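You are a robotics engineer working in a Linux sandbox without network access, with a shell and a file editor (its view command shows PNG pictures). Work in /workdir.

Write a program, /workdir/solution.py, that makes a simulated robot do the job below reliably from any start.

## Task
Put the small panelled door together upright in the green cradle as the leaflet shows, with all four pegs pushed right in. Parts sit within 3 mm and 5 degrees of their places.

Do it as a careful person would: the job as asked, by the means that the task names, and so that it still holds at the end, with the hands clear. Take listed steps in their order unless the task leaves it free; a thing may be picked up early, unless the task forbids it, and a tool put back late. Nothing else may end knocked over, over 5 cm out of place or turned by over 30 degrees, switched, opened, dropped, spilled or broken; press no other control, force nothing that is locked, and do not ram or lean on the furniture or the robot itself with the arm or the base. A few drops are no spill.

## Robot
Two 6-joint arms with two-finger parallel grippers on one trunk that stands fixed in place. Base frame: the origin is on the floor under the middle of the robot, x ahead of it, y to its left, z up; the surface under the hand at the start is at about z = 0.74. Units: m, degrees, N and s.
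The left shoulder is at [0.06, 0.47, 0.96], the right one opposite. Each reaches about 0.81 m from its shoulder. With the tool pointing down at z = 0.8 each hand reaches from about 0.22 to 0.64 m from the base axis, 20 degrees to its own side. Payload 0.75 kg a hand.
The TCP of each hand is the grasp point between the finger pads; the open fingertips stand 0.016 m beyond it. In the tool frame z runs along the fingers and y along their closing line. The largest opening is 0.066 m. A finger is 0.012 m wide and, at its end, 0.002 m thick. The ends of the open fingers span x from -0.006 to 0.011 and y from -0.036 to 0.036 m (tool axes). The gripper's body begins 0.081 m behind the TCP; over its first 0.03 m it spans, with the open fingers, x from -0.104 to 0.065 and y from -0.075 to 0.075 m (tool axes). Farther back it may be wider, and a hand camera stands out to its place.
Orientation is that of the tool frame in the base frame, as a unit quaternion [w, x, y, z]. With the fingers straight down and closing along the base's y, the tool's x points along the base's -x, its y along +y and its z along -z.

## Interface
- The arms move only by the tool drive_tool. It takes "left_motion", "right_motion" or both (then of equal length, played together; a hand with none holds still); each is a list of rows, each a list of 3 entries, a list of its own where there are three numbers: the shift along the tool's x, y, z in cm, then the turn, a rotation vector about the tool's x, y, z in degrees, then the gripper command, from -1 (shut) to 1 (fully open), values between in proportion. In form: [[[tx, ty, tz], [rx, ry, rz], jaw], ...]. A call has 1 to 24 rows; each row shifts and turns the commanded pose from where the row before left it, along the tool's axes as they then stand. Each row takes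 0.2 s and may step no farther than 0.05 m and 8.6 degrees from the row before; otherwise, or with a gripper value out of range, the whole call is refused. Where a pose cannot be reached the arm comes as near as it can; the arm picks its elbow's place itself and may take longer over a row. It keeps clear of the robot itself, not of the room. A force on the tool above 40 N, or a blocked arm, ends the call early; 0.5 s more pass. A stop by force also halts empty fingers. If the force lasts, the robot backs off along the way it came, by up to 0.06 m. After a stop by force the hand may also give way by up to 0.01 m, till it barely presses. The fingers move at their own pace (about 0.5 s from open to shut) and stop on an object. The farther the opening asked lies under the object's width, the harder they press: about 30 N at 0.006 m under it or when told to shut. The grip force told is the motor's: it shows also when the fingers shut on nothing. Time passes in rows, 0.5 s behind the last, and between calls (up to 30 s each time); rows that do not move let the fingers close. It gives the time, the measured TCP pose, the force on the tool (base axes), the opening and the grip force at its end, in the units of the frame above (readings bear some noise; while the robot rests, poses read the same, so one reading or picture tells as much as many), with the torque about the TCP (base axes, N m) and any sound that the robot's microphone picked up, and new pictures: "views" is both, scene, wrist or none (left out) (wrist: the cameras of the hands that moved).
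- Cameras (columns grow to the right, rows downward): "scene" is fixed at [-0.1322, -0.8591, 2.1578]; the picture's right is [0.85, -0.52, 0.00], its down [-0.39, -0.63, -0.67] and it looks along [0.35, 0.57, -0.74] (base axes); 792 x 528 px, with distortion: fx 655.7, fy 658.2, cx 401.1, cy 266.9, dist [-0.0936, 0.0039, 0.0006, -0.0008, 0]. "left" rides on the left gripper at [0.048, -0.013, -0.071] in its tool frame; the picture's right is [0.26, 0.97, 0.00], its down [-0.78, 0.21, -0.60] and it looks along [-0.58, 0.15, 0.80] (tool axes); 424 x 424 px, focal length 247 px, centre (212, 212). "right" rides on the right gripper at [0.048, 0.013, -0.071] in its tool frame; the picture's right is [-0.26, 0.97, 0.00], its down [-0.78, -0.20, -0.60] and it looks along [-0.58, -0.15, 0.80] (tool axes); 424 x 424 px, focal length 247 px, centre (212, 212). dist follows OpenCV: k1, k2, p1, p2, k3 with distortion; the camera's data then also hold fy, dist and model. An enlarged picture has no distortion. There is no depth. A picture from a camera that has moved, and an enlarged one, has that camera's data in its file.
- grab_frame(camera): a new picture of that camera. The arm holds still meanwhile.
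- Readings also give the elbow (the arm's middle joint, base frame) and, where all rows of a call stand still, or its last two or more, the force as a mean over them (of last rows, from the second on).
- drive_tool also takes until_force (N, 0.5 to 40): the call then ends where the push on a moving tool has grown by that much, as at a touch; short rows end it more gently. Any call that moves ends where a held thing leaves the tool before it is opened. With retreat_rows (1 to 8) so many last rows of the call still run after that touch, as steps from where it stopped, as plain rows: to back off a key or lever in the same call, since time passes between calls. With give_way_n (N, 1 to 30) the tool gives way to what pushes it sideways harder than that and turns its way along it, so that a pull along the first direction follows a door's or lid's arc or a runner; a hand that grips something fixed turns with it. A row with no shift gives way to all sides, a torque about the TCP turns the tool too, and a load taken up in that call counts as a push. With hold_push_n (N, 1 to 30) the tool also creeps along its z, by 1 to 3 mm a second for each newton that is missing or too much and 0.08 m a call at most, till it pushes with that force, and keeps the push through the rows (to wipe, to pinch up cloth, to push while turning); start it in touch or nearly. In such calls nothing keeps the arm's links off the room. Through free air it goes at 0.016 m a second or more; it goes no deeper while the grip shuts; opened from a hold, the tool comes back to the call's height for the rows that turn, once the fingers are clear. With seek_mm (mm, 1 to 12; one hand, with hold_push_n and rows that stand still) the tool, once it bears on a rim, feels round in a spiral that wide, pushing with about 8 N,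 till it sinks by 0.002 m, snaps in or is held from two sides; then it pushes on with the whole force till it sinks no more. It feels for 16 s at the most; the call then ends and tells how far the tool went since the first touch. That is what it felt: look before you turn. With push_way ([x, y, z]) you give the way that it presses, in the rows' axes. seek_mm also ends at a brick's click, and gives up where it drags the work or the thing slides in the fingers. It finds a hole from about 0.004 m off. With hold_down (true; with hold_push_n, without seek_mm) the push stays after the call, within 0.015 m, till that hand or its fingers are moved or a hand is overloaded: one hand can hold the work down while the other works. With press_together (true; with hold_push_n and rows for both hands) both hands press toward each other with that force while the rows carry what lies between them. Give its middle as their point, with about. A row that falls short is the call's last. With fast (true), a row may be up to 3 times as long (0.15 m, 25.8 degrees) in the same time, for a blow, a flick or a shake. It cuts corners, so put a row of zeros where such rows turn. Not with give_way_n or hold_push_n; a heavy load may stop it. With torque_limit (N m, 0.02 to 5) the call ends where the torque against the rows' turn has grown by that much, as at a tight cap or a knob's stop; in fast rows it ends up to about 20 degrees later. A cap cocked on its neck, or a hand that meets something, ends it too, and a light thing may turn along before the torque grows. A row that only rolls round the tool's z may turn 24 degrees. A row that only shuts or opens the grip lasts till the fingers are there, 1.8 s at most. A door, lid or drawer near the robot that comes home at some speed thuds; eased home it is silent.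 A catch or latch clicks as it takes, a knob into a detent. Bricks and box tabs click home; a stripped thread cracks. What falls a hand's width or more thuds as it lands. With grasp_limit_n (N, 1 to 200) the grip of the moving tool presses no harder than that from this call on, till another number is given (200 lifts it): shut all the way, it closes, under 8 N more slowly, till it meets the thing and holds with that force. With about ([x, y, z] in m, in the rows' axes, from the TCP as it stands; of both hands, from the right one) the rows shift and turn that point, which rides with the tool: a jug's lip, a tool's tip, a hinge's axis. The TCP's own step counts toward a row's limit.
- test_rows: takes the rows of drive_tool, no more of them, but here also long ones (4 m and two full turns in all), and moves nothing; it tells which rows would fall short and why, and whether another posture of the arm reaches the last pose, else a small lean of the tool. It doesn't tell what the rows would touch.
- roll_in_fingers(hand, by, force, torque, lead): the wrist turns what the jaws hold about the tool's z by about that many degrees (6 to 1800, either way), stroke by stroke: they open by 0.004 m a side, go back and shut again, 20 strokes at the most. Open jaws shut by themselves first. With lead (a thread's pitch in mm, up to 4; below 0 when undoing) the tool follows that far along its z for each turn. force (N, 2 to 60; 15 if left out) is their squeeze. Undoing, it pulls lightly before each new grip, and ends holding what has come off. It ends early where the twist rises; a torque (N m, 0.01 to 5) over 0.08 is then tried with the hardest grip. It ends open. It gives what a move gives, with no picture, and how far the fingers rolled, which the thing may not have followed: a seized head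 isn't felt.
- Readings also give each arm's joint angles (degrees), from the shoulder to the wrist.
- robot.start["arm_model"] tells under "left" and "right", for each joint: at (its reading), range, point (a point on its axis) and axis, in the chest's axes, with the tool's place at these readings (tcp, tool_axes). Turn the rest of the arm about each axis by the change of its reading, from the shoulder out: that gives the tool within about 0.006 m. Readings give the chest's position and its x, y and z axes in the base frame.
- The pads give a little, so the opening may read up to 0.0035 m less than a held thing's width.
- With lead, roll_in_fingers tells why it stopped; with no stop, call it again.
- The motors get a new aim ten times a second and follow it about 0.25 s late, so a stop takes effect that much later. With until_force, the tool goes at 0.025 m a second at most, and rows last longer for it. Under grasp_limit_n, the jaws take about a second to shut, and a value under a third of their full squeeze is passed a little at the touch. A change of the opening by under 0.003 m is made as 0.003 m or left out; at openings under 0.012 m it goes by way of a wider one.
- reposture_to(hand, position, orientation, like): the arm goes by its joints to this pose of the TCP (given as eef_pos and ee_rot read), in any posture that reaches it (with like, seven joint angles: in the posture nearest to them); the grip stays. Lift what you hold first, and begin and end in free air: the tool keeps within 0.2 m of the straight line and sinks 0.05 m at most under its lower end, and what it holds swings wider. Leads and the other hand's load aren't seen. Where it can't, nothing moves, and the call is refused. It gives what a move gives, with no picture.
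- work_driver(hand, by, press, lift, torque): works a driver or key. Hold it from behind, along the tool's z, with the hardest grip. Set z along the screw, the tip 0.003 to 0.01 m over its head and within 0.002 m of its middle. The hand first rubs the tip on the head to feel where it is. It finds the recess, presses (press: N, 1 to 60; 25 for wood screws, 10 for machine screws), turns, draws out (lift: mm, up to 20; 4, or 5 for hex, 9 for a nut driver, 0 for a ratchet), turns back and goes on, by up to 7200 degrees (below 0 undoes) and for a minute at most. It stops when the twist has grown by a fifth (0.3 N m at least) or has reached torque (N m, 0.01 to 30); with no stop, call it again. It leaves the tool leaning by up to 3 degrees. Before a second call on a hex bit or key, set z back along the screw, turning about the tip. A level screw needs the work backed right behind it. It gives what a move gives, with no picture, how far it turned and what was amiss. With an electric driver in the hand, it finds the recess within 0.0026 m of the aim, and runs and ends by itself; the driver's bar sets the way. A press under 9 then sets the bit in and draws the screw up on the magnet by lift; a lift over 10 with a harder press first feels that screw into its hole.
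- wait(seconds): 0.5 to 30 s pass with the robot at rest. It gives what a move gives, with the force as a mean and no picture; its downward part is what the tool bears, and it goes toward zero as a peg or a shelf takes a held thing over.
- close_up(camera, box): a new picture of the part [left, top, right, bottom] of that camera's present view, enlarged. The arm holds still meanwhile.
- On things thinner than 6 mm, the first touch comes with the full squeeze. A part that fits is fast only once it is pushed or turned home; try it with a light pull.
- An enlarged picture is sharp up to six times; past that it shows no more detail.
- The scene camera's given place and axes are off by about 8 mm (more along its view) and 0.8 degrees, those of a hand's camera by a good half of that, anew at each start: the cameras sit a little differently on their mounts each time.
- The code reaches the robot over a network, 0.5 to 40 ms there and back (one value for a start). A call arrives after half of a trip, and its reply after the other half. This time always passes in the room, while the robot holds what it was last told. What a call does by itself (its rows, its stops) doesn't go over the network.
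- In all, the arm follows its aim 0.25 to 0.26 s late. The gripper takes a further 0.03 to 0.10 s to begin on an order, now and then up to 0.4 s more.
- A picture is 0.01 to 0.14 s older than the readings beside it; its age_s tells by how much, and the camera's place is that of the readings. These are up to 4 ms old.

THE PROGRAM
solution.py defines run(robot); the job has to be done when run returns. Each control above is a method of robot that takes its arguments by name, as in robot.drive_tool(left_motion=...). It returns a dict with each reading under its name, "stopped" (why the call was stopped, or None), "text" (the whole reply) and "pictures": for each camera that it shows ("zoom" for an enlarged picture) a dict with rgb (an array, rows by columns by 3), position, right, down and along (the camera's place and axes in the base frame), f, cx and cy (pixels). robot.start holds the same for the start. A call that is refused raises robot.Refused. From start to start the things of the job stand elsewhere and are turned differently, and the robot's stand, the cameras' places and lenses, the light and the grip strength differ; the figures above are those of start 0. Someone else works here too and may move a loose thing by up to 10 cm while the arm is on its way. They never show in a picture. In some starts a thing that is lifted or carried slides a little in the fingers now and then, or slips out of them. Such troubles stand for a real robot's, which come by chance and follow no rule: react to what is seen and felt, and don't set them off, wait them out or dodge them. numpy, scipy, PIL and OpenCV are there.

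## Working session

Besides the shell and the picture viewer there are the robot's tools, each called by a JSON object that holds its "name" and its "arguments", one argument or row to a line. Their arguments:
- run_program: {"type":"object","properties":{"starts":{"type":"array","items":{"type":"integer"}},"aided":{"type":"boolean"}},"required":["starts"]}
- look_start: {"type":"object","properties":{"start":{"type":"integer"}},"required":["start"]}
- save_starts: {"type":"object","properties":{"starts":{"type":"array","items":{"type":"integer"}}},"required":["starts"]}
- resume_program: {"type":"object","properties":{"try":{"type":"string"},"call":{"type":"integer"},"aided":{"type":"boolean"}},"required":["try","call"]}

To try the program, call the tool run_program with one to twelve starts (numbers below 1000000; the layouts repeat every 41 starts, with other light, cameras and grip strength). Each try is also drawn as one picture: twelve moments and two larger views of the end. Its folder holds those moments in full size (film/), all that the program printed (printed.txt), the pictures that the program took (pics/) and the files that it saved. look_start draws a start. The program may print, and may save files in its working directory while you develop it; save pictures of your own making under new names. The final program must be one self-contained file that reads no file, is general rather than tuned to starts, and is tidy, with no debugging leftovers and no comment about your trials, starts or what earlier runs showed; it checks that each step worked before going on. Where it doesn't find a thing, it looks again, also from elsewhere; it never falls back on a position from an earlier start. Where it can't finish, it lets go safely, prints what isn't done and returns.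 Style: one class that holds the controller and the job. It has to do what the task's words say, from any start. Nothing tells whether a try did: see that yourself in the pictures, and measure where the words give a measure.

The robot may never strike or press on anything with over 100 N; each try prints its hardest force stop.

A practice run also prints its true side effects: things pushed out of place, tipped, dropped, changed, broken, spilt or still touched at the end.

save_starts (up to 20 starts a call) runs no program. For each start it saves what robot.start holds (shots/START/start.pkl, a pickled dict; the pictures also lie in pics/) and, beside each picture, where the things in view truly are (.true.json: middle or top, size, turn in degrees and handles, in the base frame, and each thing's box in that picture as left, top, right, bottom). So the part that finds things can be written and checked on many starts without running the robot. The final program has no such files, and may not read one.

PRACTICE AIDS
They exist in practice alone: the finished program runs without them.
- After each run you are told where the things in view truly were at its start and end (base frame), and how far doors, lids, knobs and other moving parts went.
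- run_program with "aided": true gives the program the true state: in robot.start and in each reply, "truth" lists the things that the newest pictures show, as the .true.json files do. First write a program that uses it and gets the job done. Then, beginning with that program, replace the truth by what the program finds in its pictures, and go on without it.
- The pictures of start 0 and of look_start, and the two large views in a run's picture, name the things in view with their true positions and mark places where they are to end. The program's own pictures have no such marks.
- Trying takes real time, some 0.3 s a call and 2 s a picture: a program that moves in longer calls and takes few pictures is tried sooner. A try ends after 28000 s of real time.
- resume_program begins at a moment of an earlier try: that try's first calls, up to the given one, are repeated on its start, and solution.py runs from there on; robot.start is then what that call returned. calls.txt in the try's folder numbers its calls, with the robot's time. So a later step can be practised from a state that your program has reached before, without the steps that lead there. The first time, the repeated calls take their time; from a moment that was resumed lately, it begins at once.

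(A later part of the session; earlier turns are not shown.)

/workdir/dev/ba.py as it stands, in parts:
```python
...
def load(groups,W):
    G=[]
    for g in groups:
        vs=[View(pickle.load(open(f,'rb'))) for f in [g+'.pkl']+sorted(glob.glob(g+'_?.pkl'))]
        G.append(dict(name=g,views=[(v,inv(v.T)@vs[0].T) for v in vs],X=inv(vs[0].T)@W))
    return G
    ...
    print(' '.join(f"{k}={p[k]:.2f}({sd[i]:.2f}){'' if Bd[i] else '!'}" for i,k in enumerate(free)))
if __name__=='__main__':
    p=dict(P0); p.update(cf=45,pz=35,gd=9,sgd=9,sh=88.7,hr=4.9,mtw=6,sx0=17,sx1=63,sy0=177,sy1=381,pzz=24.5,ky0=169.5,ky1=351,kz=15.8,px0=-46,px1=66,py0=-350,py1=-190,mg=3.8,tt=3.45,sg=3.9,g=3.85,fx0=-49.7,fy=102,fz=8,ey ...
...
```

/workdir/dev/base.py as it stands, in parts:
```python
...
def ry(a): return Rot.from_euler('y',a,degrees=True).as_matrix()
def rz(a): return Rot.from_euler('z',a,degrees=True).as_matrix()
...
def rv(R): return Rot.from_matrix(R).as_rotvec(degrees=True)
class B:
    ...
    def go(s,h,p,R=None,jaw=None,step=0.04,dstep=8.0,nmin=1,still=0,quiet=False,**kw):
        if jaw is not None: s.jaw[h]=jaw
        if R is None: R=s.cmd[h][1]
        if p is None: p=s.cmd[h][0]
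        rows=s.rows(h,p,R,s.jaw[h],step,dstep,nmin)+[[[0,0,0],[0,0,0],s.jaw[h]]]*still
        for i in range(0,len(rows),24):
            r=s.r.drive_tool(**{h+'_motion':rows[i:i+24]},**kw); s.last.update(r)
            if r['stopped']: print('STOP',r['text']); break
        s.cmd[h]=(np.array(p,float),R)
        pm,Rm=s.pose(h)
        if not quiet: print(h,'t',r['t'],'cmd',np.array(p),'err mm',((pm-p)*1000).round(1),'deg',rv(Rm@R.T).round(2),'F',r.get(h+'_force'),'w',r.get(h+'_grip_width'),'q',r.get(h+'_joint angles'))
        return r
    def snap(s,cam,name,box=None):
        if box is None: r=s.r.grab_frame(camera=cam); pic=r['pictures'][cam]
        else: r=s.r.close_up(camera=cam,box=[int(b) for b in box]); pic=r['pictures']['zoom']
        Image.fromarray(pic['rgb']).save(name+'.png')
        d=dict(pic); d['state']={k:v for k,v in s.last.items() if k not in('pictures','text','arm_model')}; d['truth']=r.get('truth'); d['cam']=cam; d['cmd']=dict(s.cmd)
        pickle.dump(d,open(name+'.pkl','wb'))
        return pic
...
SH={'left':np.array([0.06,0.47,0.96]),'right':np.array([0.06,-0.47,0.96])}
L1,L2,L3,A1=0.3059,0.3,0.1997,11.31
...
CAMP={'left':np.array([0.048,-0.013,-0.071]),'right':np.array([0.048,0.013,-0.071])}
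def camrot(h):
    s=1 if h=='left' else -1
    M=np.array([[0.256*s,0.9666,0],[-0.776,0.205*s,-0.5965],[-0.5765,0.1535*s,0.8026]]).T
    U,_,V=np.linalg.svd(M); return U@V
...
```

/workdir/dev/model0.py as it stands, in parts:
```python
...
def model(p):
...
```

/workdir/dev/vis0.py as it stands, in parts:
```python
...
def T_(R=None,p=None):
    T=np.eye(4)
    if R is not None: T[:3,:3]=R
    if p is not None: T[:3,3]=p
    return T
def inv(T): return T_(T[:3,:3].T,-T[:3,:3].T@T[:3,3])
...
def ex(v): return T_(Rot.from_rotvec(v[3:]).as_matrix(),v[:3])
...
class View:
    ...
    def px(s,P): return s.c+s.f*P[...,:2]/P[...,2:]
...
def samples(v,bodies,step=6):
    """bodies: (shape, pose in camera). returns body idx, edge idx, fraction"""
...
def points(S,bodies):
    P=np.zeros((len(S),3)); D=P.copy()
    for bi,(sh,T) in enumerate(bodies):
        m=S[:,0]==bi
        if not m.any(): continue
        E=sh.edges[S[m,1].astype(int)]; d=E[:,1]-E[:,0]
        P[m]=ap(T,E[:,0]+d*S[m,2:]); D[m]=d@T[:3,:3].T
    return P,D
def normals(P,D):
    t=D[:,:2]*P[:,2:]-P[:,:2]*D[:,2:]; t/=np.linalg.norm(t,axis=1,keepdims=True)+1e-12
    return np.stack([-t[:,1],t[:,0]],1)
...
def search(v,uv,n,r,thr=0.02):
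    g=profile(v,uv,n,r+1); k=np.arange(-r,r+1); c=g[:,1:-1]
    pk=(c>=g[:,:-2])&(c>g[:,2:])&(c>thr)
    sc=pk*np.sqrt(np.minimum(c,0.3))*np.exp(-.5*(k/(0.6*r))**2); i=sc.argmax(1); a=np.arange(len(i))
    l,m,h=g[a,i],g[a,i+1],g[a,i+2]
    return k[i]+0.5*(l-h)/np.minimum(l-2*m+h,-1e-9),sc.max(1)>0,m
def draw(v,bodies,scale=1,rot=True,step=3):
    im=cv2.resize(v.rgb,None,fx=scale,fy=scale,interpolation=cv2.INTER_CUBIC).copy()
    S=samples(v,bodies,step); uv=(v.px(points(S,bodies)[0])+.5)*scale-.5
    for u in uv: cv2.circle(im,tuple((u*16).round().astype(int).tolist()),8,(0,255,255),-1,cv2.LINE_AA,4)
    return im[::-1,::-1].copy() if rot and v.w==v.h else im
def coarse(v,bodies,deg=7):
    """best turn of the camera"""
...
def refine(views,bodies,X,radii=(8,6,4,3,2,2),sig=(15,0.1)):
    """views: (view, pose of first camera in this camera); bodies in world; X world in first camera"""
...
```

View /workdir/m.png

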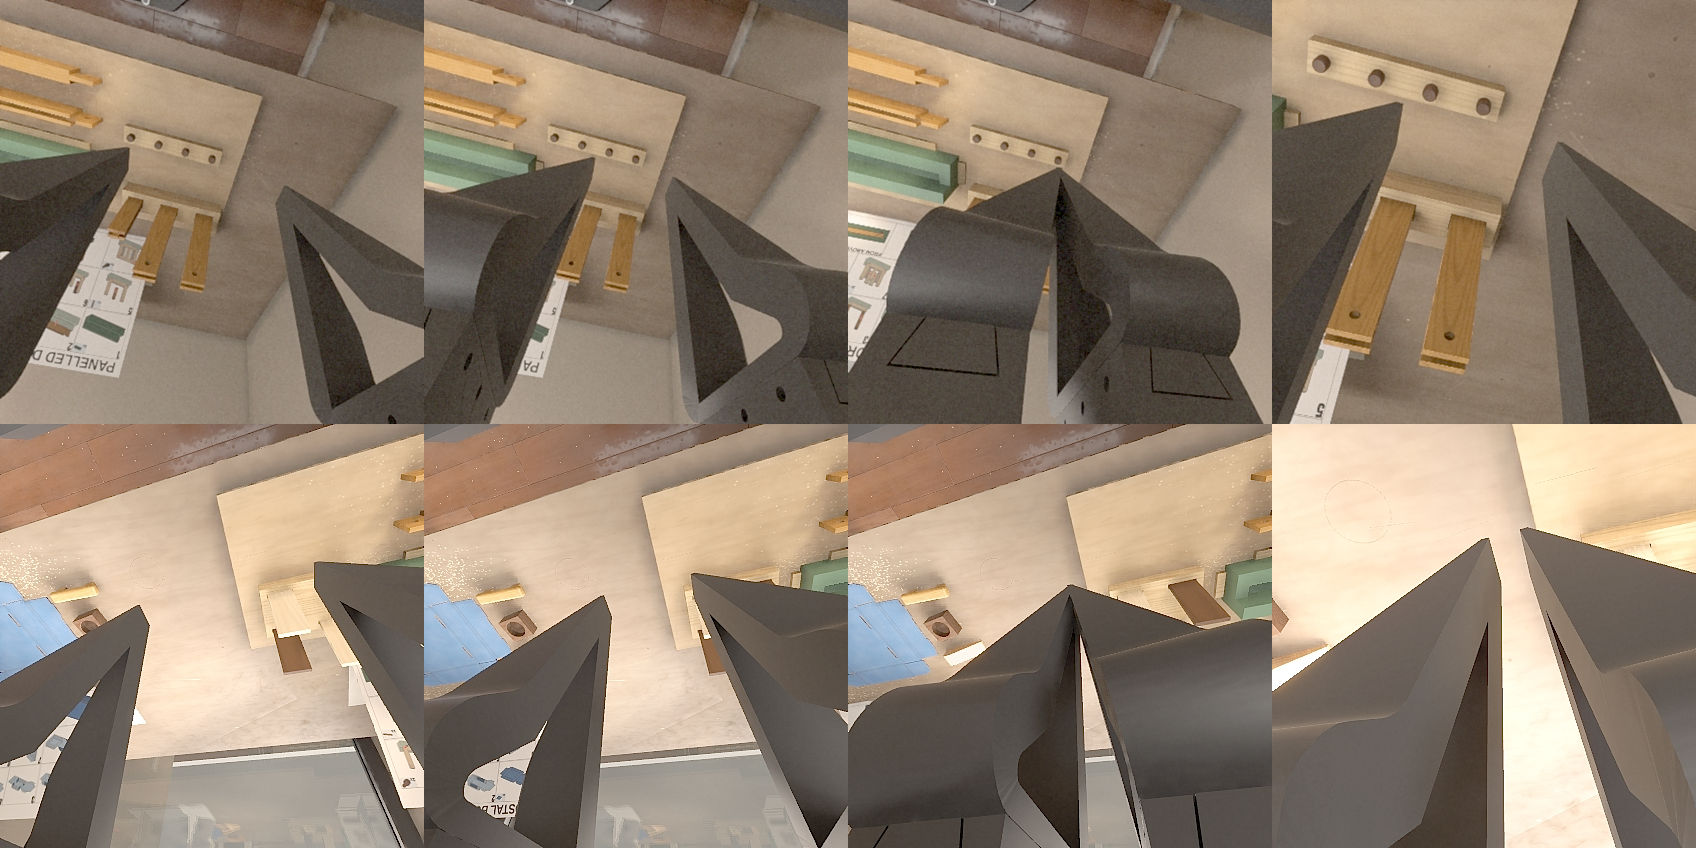

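```bash
cd /workdir/dev; cat > fb.py <<'EOF'
from base import *
from model0 import *
from scipy.optimize import least_squares
F0=dict(xa=5.5,xb=-5.5,zt=16,ta=2,y0=0,xc=21.5,yc=2.6,xd=-21.5,yd=2.6,xe=19,ye=15)
class Lines:
    def __init__(s,E): s.edges=np.array(E,float); s.boxes=np.zeros((0,3,2))
def fing(p,w,h):
    class O: pass
    o=O(); o.__dict__.update(p); E=[]
    for s in (1,-1):
        y=lambda d:s*(w/2+o.y0+d)
        A=(o.xa,y(0),o.zt); Bq=(o.xb,y(0),o.zt); A2=(o.xa,y(o.ta),o.zt)
        E+=[(A2,(o.xe,y(o.ye),-20)),(A,A2)]
        if w>30 or (s>0)==(h=='left'): E+=[(A,Bq)]
        if w>30: E+=[(Bq,(o.xd,y(o.yd),-30))]
    return Lines(E)
if __name__=='__main__':
    G=[]
    for st in ('008_start2','008_start5'):
        for h in ('left','right'):
            vs=[]
            for j in (1,0.5,0,-0.5):
                for z in ('','z'):
                    pic=pickle.load(open(f'/workdir/runs/{st}/jaw{z}_{h}{j}.pkl','rb')); vs.append((View(pic),pic['state'][h+'_grip_width']*1000))
            G.append(dict(h=h,vs=vs,X0=inv(T_(camrot(h),CAMP[h]*1000))))
    for s in range(20):
        st=pickle.load(open(f'/workdir/shots/{s}/start.pkl','rb'))
        for h in ('left','right'): G.append(dict(h=h,vs=[(View(st['pictures'][h]),66)],X0=inv(T_(camrot(h),CAMP[h]*1000))))
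    for g in G: g['X']=g['X0'].copy()
    p=dict(F0); free=['xa','xb','zt','ta','y0','xd','yd','xe','ye']
    for r in (16,14,12,10,8,6,4,3,2,2,2):
        N=len(free)+6*len(G); Js=[];ds=[]; x0=np.zeros(N); Pr=np.zeros(N); Pr[:len(free)]=1/4.**2; x0[:len(free)]=[p[k]-F0[k] for k in free]
        Pr[2]=Pr[4]=1/0.3**2
        for gi,g in enumerate(G):
            o=len(free)+6*gi; Dl=g['X']@inv(g['X0']); x0[o:o+6]=np.r_[Dl[:3,3],Rot.from_matrix(Dl[:3,:3]).as_rotvec()]; Pr[o:o+6]=1/np.repeat([2.5,0.006],3)**2
            for v,w in g['vs']:
                bs=[(fing(p,w,g['h']),g['X'])]; S=samples(v,bs,4); P,D=points(S,bs); n=normals(P,D); rr=int(r*(v.f/247)**.7)
                d,ok,gr=search(v,v.px(P),n,rr,0.05)
                a=np.concatenate([n,-(n*P[:,:2]).sum(1,keepdims=True)/P[:,2:]],1)*v.f/P[:,2:]; J=np.zeros((len(S),N))
                for i,k in enumerate(free):
                    q=dict(p); q[k]+=1e-3; J[:,i]=((points(S,[(fing(q,w,g['h']),g['X'])])[0]-P)*a).sum(1)/1e-3
                J[:,o:o+6]=np.concatenate([a,np.cross(P,a)],1); Js.append(J[ok]/rr); ds.append(d[ok]/rr)
        J=np.concatenate(Js); d=np.concatenate(ds); x=np.zeros(N)
        for it in range(8):
            e=d-J@x; w=1/(1+(e/0.3)**2)**2*4
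            x=np.linalg.solve(J.T@(J*w[:,None])+np.diag(Pr),J.T@(w*d)-Pr*x0)
        for i,k in enumerate(free): p[k]+=x[i]
        for gi,g in enumerate(G): g['X']=ex(x[len(free)+6*gi:][:6])@g['X']
    print(np.mean(abs(e)<.3),{k:round(float(v),2) for k,v in p.items()})
    for h in ('left','right'):
        A=np.array([np.r_[inv(g['X'])[:3,3]-inv(g['X0'])[:3,3],rv((inv(g['X'])@g['X0'])[:3,:3])] for g in G if g['h']==h]); print(A[:2].round(2),A[[4,7]].round(2),A.mean(0).round(2),A.std(0).round(2))
    pickle.dump([(g['h'],g['X']) for g in G[:4]],open('he.pk','wb'))
    ims=[draw(v,[(fing(p,w,g['h']),g['X'])],1,False,5) for g,i in ((G[0],1),(G[1],5),(G[3],7),(G[10],0)) for v,w in [g['vs'][i]]]
    Image.fromarray(np.hstack(ims)).save('/workdir/m.png')
EOF
python3 fb.py
```

```text
0.9071074380165289 {'xa': 7.46, 'xb': -2.42, 'zt': 16.31, 'ta': 1.74, 'y0': -0.17, 'xc': 21.5, 'yc': 2.6, 'xd': -18.86, 'yd': 4.58, 'xe': 14.75, 'ye': 17.89}
[[ 4.2   1.17 -4.77 -0.14 -0.17 -0.16]
 [-6.33  3.1   6.06  0.2   0.36 -0.07]] [[ 4.22  1.36 -5.2  -0.06 -0.07 -0.07]
 [-1.55 -1.51 -4.63  0.04  0.11  0.11]] [ 0.11  0.54 -0.65 -0.03 -0.07 -0.07] [3.23 2.2  3.58 0.21 0.23 0.19]
[[-2.24 -6.42  2.79  0.06  0.32 -0.05]
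 [-2.31 -2.07 -1.97 -0.01  0.12  0.2 ]] [[-1.28 -4.66 -0.46  0.16  0.33  0.42]
 [-2.16 -1.77 -1.89  0.06 -0.02  0.26]] [-0.17 -1.07 -0.32  0.02  0.06  0.19] [2.65 2.33 2.83 0.23 0.24 0.2 ]
```

View /workdir/m.png

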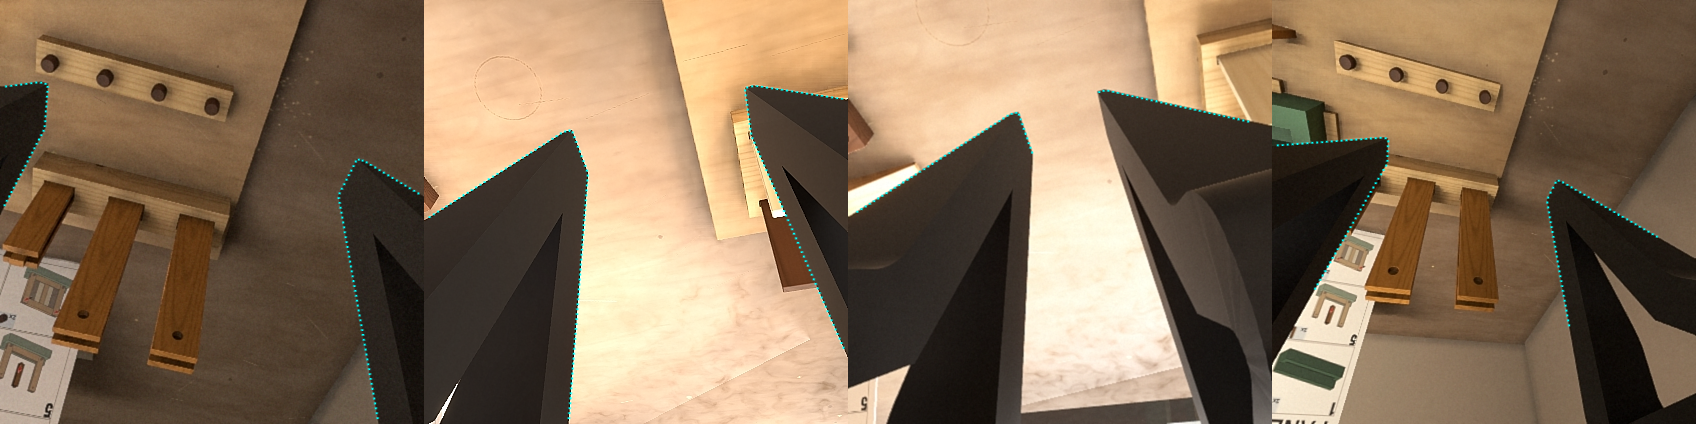

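```bash
cd /workdir/dev; cat > cal1.py <<'EOF'
from base import *
from model0 import *
import vis0,glob
G,p=pickle.load(open('ba.pk','rb')); B=list(model(p).values())
he=pickle.load(open('he.pk','rb'))
class Occ:
    def __init__(s,b): s.boxes=np.array(b,float).reshape(-1,3,2); s.edges=np.zeros((0,2,3))
def hand(w):
    b=[]
    for z in np.arange(17,-60,-7.):
        t=min(17-z+7,66); hw=5.5+t*0.36
        for s in (1,-1): b.append([2.5-hw,2.5+hw,*sorted([s*(w/2-1),s*(w/2+min(3+t*.4,27))]),z-7,z])
    return Occ(b)
out=[]
for si,(st,c) in enumerate((('008_start2',[520,20,759]),('008_start5',[470,70,759]))):
    W=T_(None,c)
    for hi,h in enumerate(('left','right')):
        H=he[2*si+hi][1]
        for f in sorted(glob.glob(f'/workdir/runs/{st}/cal_{h}*.pkl')):
            pic=pickle.load(open(f,'rb')); v=View(pic); Tr=v.T@inv(T_(camrot(h),CAMP[h]*1000))
            X=H@inv(Tr)@W
            X=coarse(v,[(s,X@T) for s,T in B]+[(hand(66),H)],8)@X
            for k in range(2): X,q=refine([(v,np.eye(4))],B+[(hand(66),inv(X)@H)],X)
            Tt=W@inv(X)@H; qr=np.array(pic['state'][h+'_joint angles'])
            out.append((si,h,qr,Tr,Tt,q,inv(H)))
            print(si,h,f[-6:-4],f'{q:.2f}',qr[[0,1,3,4,5,6]].round(0),(Tt[:3,3]-Tr[:3,3]).round(1),rv(Tt[:3,:3]@Tr[:3,:3].T).round(1),rv(Tr[:3,:3].T@Tt[:3,:3]).round(1),flush=True)
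pickle.dump(out,open('cal.pk','wb'))
EOF
python3 cal1.py > cal1.txt; awk 'NR%2==1' cal1.txt
```

```text
0 left 00 0.90 [ 55.   7.  78. -15.  72. 119.] [-6.4 -1.6  2.2] [-2.9  1.7 -0.4] [-0.2  3.2 -1.1]
0 left 02 0.86 [ 38.  21.  57.  34. 110.  86.] [-3.3 -1.2  8.5] [-4.3  0.7 -0. ] [2.4 3.2 1.8]
0 left 04 0.93 [ 16.  -9.  94.  17.  91. -14.] [-2.8 -3.   6. ] [-3.9 -0.7 -0.1] [ 3.  -2.5  0.3]
0 left 06 0.88 [ 38.  26.  56.  -5.  87. -48.] [-3.6  0.   2.3] [-3.4  1.  -0.4] [ 1.3 -3.3 -0.3]
0 left 08 0.88 [ 32.  11.  81.  27.  56. 122.] [ 1.   2.5 10.1] [-3.6 -0.   0.8] [ 0.4  3.3 -1.5]
0 left 10 0.89 [ 44.  36.  37.  12.  81. 162.] [-1.8  0.4  7.4] [-3.4  0.9 -0.6] [-2.3  2.6 -0.4]
0 left 12 0.88 [ 43. -19. 105.  -6.  63. -24.] [-6.7 -1.1  3.5] [-3.1  1.  -0.2] [ 1.8 -2.3 -1.5]
0 left 14 0.89 [ 53. -11.  98. -16.  50. 125.] [-4.8  1.1  4.2] [-2.8  1.5 -0.3] [-0.1  2.4 -2.1]
0 left 16 0.91 [  7. -13. 102.  38.  76. 109.] [ 2.7  0.9 11.3] [-3.7 -1.5  0.8] [ 0.8  4.  -0.3]
0 left 18 0.93 [ 22.   7.  68.  11.  84. -42.] [-3.3  1.   5.4] [-3.5 -0.3 -0.6] [ 1.3 -3.3 -0.2]
0 left 20 0.91 [21. 20. 66. 40. 81. 58.] [ 0.9  2.9 11.7] [-4.1 -0.5  0.6] [3.6 2.  0. ]
0 right 00 0.85 [ 20. -20. 125.  44.  61. -30.] [-2.3 -0.4 -7.6] [-3.   0.6  1.6] [ 1.6  2.9 -1. ]
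0 right 02 0.91 [ 62.  19.  46.  -8.  76. 129.] [ 4.   2.4 -4. ] [-2.1 -1.6 -1.2] [-0.8 -2.7 -0.7]
0 right 04 0.91 [ 41.  36.  40.  -2. 106.  57.] [ 2.5  0.5 -1.3] [-3.2 -1.1 -1.1] [ 2.7 -1.9  1.1]
0 right 06 0.84 [46.  2. 75. 18. 90. 44.] [ 3.5 -1.3 -6. ] [-3.2 -1.1 -0.4] [ 3.2 -0.9  0.2]
0 right 08 0.88 [  3.  15.  73.  36. 110. -70.] [-0.  -1.  -5.2] [-3.7  1.3  0.7] [-0.4  3.7  1.5]
0 right 10 0.88 [ 44.   0.  94.   1.  64. 110.] [ 4.1 -0.2 -3.2] [-2.8 -1.2  0.1] [ 0.1 -2.8 -1.2]
0 right 12 0.89 [ 44.  26.  49.  20. 116.  62.] [ 3.4 -0.1 -4.2] [-3.4 -1.2 -0.7] [ 2.7 -1.9  1.7]
0 right 14 0.94 [ 3. 14. 90. 55. 92. -4.] [-3.6  1.8 -7.4] [-3.   1.4  1.9] [3.1 2.  0.8]
0 right 16 0.94 [47.  5. 84.  2. 70.  5.] [ 3.3 -1.7 -3.9] [-3.  -1.2 -0.1] [ 2.9  1.1 -0.9]
0 right 18 0.88 [ 60.  29.  38.  -9. 115. -55.] [ 4.4 -1.1 -0.9] [-2.8 -2.  -1.6] [0.7 3.4 1.4]
0 right 20 0.92 [ 38.  -6.  97.   8.  64. 144.] [ 4.3 -0.8 -4.1] [-2.9 -0.9  0. ] [-1.5 -2.4 -1.1]
1 left 00 0.88 [ 36.  35.  42.  10. 112. 112.] [ 1.2 10.8  8.8] [-3.3  5.2 -1. ] [-4.1  4.5  1.5]
1 left 02 0.94 [57. 15. 75. -1. 93.  4.] [-1.  11.7  5.8] [-1.1  6.3  0.8] [ 5.7  3.  -0.5]
1 left 04 0.91 [ 30. -10. 103.  -8.  58. -62.] [ 0.1  8.6 -4.8] [-3.4  5.1  1.7] [ 4.5 -2.4 -3.8]
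1 left 06 0.90 [  1. -23. 109.  32.  82. -15.] [ 1.1 -1.1  9.8] [-5.4  2.1 -1.2] [ 5.8  0.7 -1.1]
1 left 08 0.91 [ 37.  11.  54.   3. 111. -54.] [-0.6 11.8  3.5] [-2.5  5.2 -1.6] [ 5.2 -2.8  1.1]
1 left 10 0.95 [  7. -13. 102.  38.  76. 109.] [ 4.   1.8 12.3] [-5.4  2.3 -1.1] [-3.7  4.5 -1.6]
1 left 12 0.92 [18.  6. 78. 35. 94. 68.] [ 1.4  6.9 13.3] [-4.9  3.4 -1.6] [0.3 6.1 0.2]
1 left 14 0.87 [ 36.  31.  52.  35.  96. 107.] [ 4.  12.1 15. ] [-3.7  4.5 -1.6] [-3.4  5.1  0.5]
1 left 16 0.88 [54. 25. 58. -3. 90. 38.] [-0.1 11.9  4. ] [-1.3  6.2  0.3] [ 2.8  5.6 -0.8]
1 left 18 0.88 [ 14.   1.  96.  14.  71. -96.] [0.4 3.1 4.4] [-4.8  3.7  0.7] [ 1.8 -5.3 -2.4]
1 left 20 0.94 [55.  6. 81.  2. 94. 99.] [-1.5  9.2  5.9] [-1.6  6.1  0.4] [-3.2  5.5 -0.4]
1 right 00 0.87 [42. 17. 74. 23. 82. 47.] [ 0.   3.2 -7.1] [-3.3 -2.7  1. ] [ 3.2 -2.7 -1.3]
1 right 02 0.86 [ 3. 14. 91. 55. 93. -5.] [ -6.3   3.6 -10.5] [-4.2 -0.1  1.9] [ 4.5  1.1 -0.2]
1 right 04 0.88 [47.  5. 84.  2. 70.  5.] [ 0.4  3.7 -2. ] [-3.2 -3.   1. ] [ 3.8 -0.  -2.5]
1 right 06 0.92 [ 60.  28.  38.  -9. 114. -55.] [ 0.7  5.5 -0.9] [-2.5 -3.6 -0.5] [2.4 3.6 0.5]
1 right 08 0.91 [ 40.  -4.  94.   1.  74. -17.] [ 2.4  1.6 -1.1] [-3.4 -2.7  1.1] [ 3.7  1.3 -2.2]
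1 right 10 0.91 [38. 31. 36. 26. 93. 71.] [ 1.7  6.3 -7.4] [-3.  -2.1 -0.5] [ 1.8 -3.2 -0.6]
1 right 12 0.90 [ 38.  23.  59.  18. 104. -16.] [ 1.   2.7 -5.6] [-3.6 -2.6  0.5] [4.1 1.7 0.1]
1 right 14 0.87 [  6.  29.  66.  52.  96. 110.] [ -2.6   5.6 -12. ] [-4.  -0.3  1.1] [-0.8 -4.   0.1]
1 right 16 0.84 [ 52.  29.  45.  22. 104.  74.] [ 0.7  6.1 -7.3] [-2.7 -3.  -0.1] [ 1.7 -3.7  0.1]
1 right 18 0.90 [ 30.  -3.  82.  14. 107. -69.] [ 4.3  0.3 -4.5] [-3.8 -2.2  0.3] [1.3 4.2 0.1]
1 right 20 0.91 [ 56.  21.  64.   3.  78. 107.] [ 1.2  5.6 -3.1] [-2.4 -3.3  0.8] [-0.9 -3.6 -1.9]
```

```bash
cd /workdir/dev; cat > cal2.py <<'EOF'
from base import *
from model0 import *
from scipy.optimize import least_squares
out=pickle.load(open('cal.pk','rb'))
def chain(h,q):
    sg=-1 if h=='left' else 1; S=SH[h]*1000
    R=rz(sg*q[0]); e=S+(R@ry(q[1]+A1))[:,2]*L1*1000; R2=R@ry(q[1]+q[3]); w=e+R2[:,2]*300
    R3=R2@rz(sg*q[4]); R4=R3@ry(q[5]); R5=R4@rz(sg*q[6]); p=w+R5[:,2]*199.7
    ax=np.array([[0,0,sg],R[:,1],R[:,1],sg*R2[:,2],R3[:,1],sg*R4[:,2]]); pt=np.array([S,S,e,w,w,w])
    ms=[(0.8,(S+e)/2+(e-S)*.15,1),(0.75,(e+w)/2+(w-e)*.1,2),(0.65,w+R5[:,2]*100+R5[:,0]*-10,5)]
    tau=np.array([sum(m*9.81e-3*ax[j]@np.cross(c-pt[j],[0,0,-1]) for m,c,k in ms if k>=j) for j in range(6)])
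    return T_(R5,p),ax,pt,tau
if __name__=='__main__':
  for si in (0,1):
    for h in ('left','right'):
        D=[o for o in out if o[0]==si and o[1]==h and o[5]>0.75]
        def res(x,mode):
            r=[]
            for _,_,q,Tr,Tt,_,_ in D:
                T0,ax,pt,tau=chain(h,q); dq=x[:6].copy()
                if mode>=1: dq[1:5]+=x[15:19]*tau[1:5]
                if mode>=3: dq[3:6]+=x[22:25]*np.tanh(tau[3:6]/0.02)
                q2=q.copy(); q2[[0,1,3,4,5,6]]+=dq
                T=chain(h,q2)[0]@inv(T0)@Tr
                T=T@ex(np.r_[x[9:12],np.radians(x[12:15])]); T[:3,3]+=x[6:9]
                if mode>=2:
                    Rb=Rot.from_rotvec(x[19:22],degrees=True).as_matrix(); S=SH[h]*1000; T=T_(Rb,S-Rb@S)@T
                r+=[*(T[:3,3]-Tt[:3,3]),*(rv(T[:3,:3]@Tt[:3,:3].T)*4)]
            return np.r_[r,x*0.02]
        for mode in (0,1,2,3):
            s=least_squares(res,np.zeros(25),args=(mode,)); r=s.fun[:-25].reshape(-1,6); x=s.x.round(2)
            print(si,h,len(D),mode,'rms',r[:,:3].std().round(2),(r[:,3:].std()/4).round(2),'dq',x[:6],'base',x[6:9],'tool',x[9:15],'g',x[15:19],x[19:25])
EOF
python3 cal2.py
```

```text
0 left 22 0 rms 0.38 0.06 dq [-1.   -0.   -0.58  3.57 -0.91 -4.65] base [-4.7   4.33 -2.27] tool [ 1.14 -0.61 -1.41  0.09  0.12 -3.66] g [0. 0. 0. 0.] [0. 0. 0. 0. 0. 0.]
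0 left 22 1 rms 0.39 0.06 dq [-0.99 -0.06 -0.66  3.55 -0.91 -8.86] base [-4.6   4.3  -2.42] tool [ 1.12 -0.71 -1.55  0.09  0.11 -7.88] g [ 0.01  0.03 -0.13 -0.04] [0. 0. 0. 0. 0. 0.]
0 left 22 2 rms 0.33 0.05 dq [-0.52  0.04 -0.54  3.46 -0.96 -5.77] base [-4.96  3.52 -1.49] tool [ 0.94 -0.61 -0.48  0.06  0.12 -4.7 ] g [0.02 0.03 0.18 0.18] [-0.31 -0.15  0.52  0.    0.    0.  ]
0 left 22 3 rms 0.32 0.05 dq [-0.5   0.04 -0.51  3.46 -0.96 -6.14] base [-4.97  3.53 -1.39] tool [ 0.94 -0.62 -0.47  0.06  0.13 -5.08] g [0.02 0.02 0.19 0.21] [-0.31 -0.15  0.53 -0.   -0.02 -0.04]
0 right 22 0 rms 0.55 0.07 dq [  0.72   0.38  -0.21  -3.14   1.09 -12.39] base [ 2.59  4.52 -0.46] tool [ 0.96  0.59 -0.45 -0.03  0.14 13.21] g [0. 0. 0. 0.] [0. 0. 0. 0. 0. 0.]
0 right 22 1 rms 0.51 0.06 dq [  0.77   0.23  -1.    -3.19   1.06 -10.18] base [ 2.68  4.2  -0.37] tool [ 1.    0.52 -0.39 -0.04  0.16 11.06] g [ 0.03  0.23 -0.23  0.06] [0. 0. 0. 0. 0. 0.]
0 right 22 2 rms 0.2 0.04 dq [ 0.42  0.19 -0.22 -2.91  1.06 -5.76] base [ 5.35  3.33 -1.01] tool [ 1.07  0.45 -0.54 -0.11  0.17  6.77] g [ 0.02  0.1   0.04 -0.08] [-0.18 -0.42  0.41  0.    0.    0.  ]
0 right 22 3 rms 0.19 0.03 dq [ 0.42  0.19 -0.27 -2.91  1.06 -6.38] base [ 5.36  3.33 -1.01] tool [ 1.05  0.47 -0.5  -0.11  0.17  7.39] g [ 0.02  0.11  0.03 -0.22] [-0.17 -0.43  0.41  0.01  0.04  0.01]
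1 left 21 0 rms 0.88 0.13 dq [ -1.54  -0.32  -0.47   5.67   3.38 -31.57] base [12.41  7.69 -2.69] tool [  0.67  -0.92  -0.86   0.11   0.16 -31.13] g [0. 0. 0. 0.] [0. 0. 0. 0. 0. 0.]
1 left 21 1 rms 0.78 0.12 dq [ -1.62  -0.18   1.76   5.71   3.39 -20.47] base [12.5   6.87 -3.61] tool [  0.9   -0.86  -1.99   0.09   0.15 -19.92] g [-0.05 -0.63  0.11 -0.33] [0. 0. 0. 0. 0. 0.]
1 left 21 2 rms 0.33 0.06 dq [-0.83 -0.27 -0.61  5.17  3.4  -1.41] base [ 9.55  4.81 -1.79] tool [ 0.89 -0.32 -0.67  0.02  0.15 -0.7 ] g [ 0.01  0.03  0.03 -0.39] [-0.51  0.44  0.84  0.    0.    0.  ]
1 left 21 3 rms 0.32 0.06 dq [-0.85 -0.27 -0.58  5.17  3.37  0.17] base [ 9.49  4.72 -1.62] tool [ 0.86 -0.26 -0.61  0.01  0.14  0.9 ] g [ 0.01  0.03 -0.15 -0.49] [-0.52  0.43  0.84  0.05  0.03 -0.  ]
1 right 22 0 rms 0.62 0.1 dq [ 1.15  0.41  0.08 -4.25 -0.4  38.31] base [-1.78  5.91  0.28] tool [  0.73  -0.18  -1.31   0.1    0.15 -38.29] g [0. 0. 0. 0.] [0. 0. 0. 0. 0. 0.]
1 right 22 1 rms 0.6 0.1 dq [ 1.17  0.4  -0.42 -4.28 -0.39 37.96] base [-1.83  5.73  0.07] tool [  0.74  -0.16  -1.54   0.09   0.16 -37.91] g [ 0.01  0.14 -0.29 -0.03] [0. 0. 0. 0. 0. 0.]
1 right 22 2 rms 0.42 0.06 dq [ 0.58  0.51  0.52 -3.94 -0.41 15.27] base [-0.08  4.89  0.21] tool [  0.76   0.13  -0.84   0.03   0.21 -15.12] g [ 0.01 -0.1   0.14  0.15] [-0.06 -0.53  0.63  0.    0.    0.  ]
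1 right 22 3 rms 0.41 0.06 dq [ 0.62  0.51  0.39 -3.96 -0.39 16.66] base [-0.12  5.03  0.11] tool [  0.74   0.12  -0.83   0.03   0.21 -16.52] g [ 0.02 -0.06  0.12 -0.1 ] [-0.03 -0.53  0.59  0.01  0.06  0.04]
```

```bash
cd /workdir/dev; cat > cal3.py <<'EOF'
from cal2 import *
J=[0,1,3,4,5,6]
for st in ('008_start2','008_start5'):
    log=pickle.load(open(f'/workdir/runs/{st}/log.pk','rb'))
    for h in ('left','right'):
        E=[];S=[];G=[];TQ=[]
        for hh,q0,q1,r in log:
            if hh!=h: continue
            q=np.array(r[h+'_joint angles']); T,ax,pt,tau=chain(h,q)
            e=(q-q1)[J]
            if abs(e).max()>4: continue
            E.append(e); S.append(np.sign((q1-q0)[J])*(abs((q1-q0)[J])>1.4)); G.append(tau)
            TQ.append(np.cross(ax,(T[:3,3]-pt)/1000)@r[h+'_force']+ax@r[h+'_ft_torque'])
        E,S,G,TQ=map(np.array,(E,S,G,TQ)); print(st,h,len(E))
        for j in range(6):
            m=S[:,j]!=0; A=np.stack([np.ones(m.sum()),S[m,j],G[m,j],S[m,j]*abs(G[m,j])],1)
            x=np.linalg.lstsq(A,E[m,j],rcond=None)[0]; x2=np.linalg.lstsq(A[:,:2],E[m,j],rcond=None)[0]
            A3=np.stack([np.ones(len(E)),E[:,j],G[:,j]],1); k=np.linalg.lstsq(A3,TQ[:,j],rcond=None)[0]
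            print('  ',j,x.round(3),(A@x-E[m,j]).std().round(2),'|',x2.round(2),(A[:,:2]@x2-E[m,j]).std().round(2),'tau',G[:,j].mean().round(1),G[:,j].std().round(1),'| K',k.round(2),(A3@k-TQ[:,j]).std().round(2))
EOF
python3 cal3.py
```

```text
008_start2 left 67
   0 [-0.195 -0.134  0.     0.   ] 0.24 | [-0.19 -0.13] 0.24 tau 0.0 0.0 | K [0.04 0.34 0.  ] 0.43
   1 [-0.497 -0.289  0.195 -0.059] 0.22 | [ 0.46 -0.55] 0.39 tau 5.0 1.5 | K [-0.08  0.15  0.06] 0.77
   2 [-4.256 -1.732  1.245  0.364] 0.5 | [-0.05 -0.51] 0.54 tau 3.4 0.2 | K [ 5.04  1.5  -1.43] 1.27
   3 [ 0.245 -0.288 -0.76   0.266] 0.3 | [ 0.36 -0.2 ] 0.33 tau -0.1 0.2 | K [-0.04  0.15  0.32] 0.22
   4 [ 0.288 -0.234 -0.292  0.41 ] 0.32 | [ 0.22 -0.15] 0.32 tau 0.2 0.1 | K [-0.26 -0.05  1.54] 1.14
   5 [-0.207 -0.462 -2.832  2.171] 0.31 | [-0.23 -0.42] 0.32 tau 0.0 0.0 | K [0.03 0.09 0.21] 0.05
008_start2 right 67
   0 [-0.29  -0.213  0.     0.   ] 0.3 | [-0.29 -0.21] 0.3 tau 0.0 0.0 | K [0.08 0.35 0.  ] 0.37
   1 [-0.558 -0.263  0.129 -0.062] 0.2 | [ 0.04 -0.51] 0.27 tau 4.8 1.3 | K [-0.17  0.28  0.07] 0.59
   2 [-1.654 -0.533  0.585  0.031] 0.26 | [ 0.31 -0.41] 0.28 tau 3.3 0.2 | K [ 5.53  2.04 -1.85] 0.88
   3 [ 0.28  -0.192 -1.007  0.06 ] 0.28 | [ 0.39 -0.08] 0.35 tau -0.1 0.2 | K [-0.05  0.11  0.37] 0.2
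   4 [ 0.004 -0.193 -0.25  -0.07 ] 0.28 | [-0.03 -0.2 ] 0.28 tau 0.1 0.2 | K [ 0.15 -0.03 -1.09] 0.94
   5 [-0.357 -0.389 -3.232  2.627] 0.34 | [-0.38 -0.35] 0.35 tau 0.0 0.0 | K [0.04 0.08 0.13] 0.04
008_start5 left 67
   0 [ 0.212 -0.164  0.     0.   ] 0.26 | [ 0.21 -0.16] 0.26 tau 0.0 0.0 | K [-0.07  0.32  0.  ] 0.33
   1 [-0.675 -0.099  0.196 -0.105] 0.17 | [ 0.22 -0.53] 0.37 tau 4.7 1.4 | K [ 0.22  0.38 -0.01] 0.62
   2 [-4.217 -0.861  1.296  0.118] 0.27 | [ 0.09 -0.42] 0.35 tau 3.3 0.2 | K [ 8.75  2.08 -2.68] 0.71
   3 [-0.656 -0.261 -1.566  0.002] 0.29 | [-0.51 -0.22] 0.39 tau -0.1 0.2 | K [ 0.05  0.07 -0.  ] 0.17
   4 [ 0.013 -0.188 -0.263  0.131] 0.22 | [-0.02 -0.16] 0.22 tau 0.1 0.1 | K [ 0.02 -0.48 -0.78] 0.86
   5 [ 0.079 -0.381  5.086 10.663] 0.31 | [ 0.11 -0.23] 0.35 tau 0.0 0.0 | K [-0.    0.07 -0.51] 0.05
008_start5 right 67
   0 [-0.219 -0.158  0.     0.   ] 0.27 | [-0.22 -0.16] 0.27 tau 0.0 0.0 | K [0.12 0.3  0.  ] 0.43
   1 [-0.97  -0.018  0.136 -0.117] 0.24 | [-0.28 -0.59] 0.35 tau 5.5 1.3 | K [-0.35  0.04  0.1 ] 0.72
   2 [ 2.447 -1.726 -0.53   0.401] 0.35 | [ 0.72 -0.43] 0.36 tau 3.3 0.2 | K [-0.31  1.96 -0.34] 1.07
   3 [ 0.277 -0.216 -1.12  -0.148] 0.3 | [ 0.37 -0.15] 0.36 tau -0.1 0.2 | K [-0.04  0.06  0.19] 0.2
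   4 [-0.384 -0.234  0.065  0.409] 0.29 | [-0.38 -0.17] 0.29 tau 0.1 0.1 | K [ 0.15  0.28 -0.89] 1.22
   5 [-0.29  -0.455  0.463  6.925] 0.37 | [-0.28 -0.33] 0.38 tau 0.0 0.0 | K [0.03 0.05 0.26] 0.04
```

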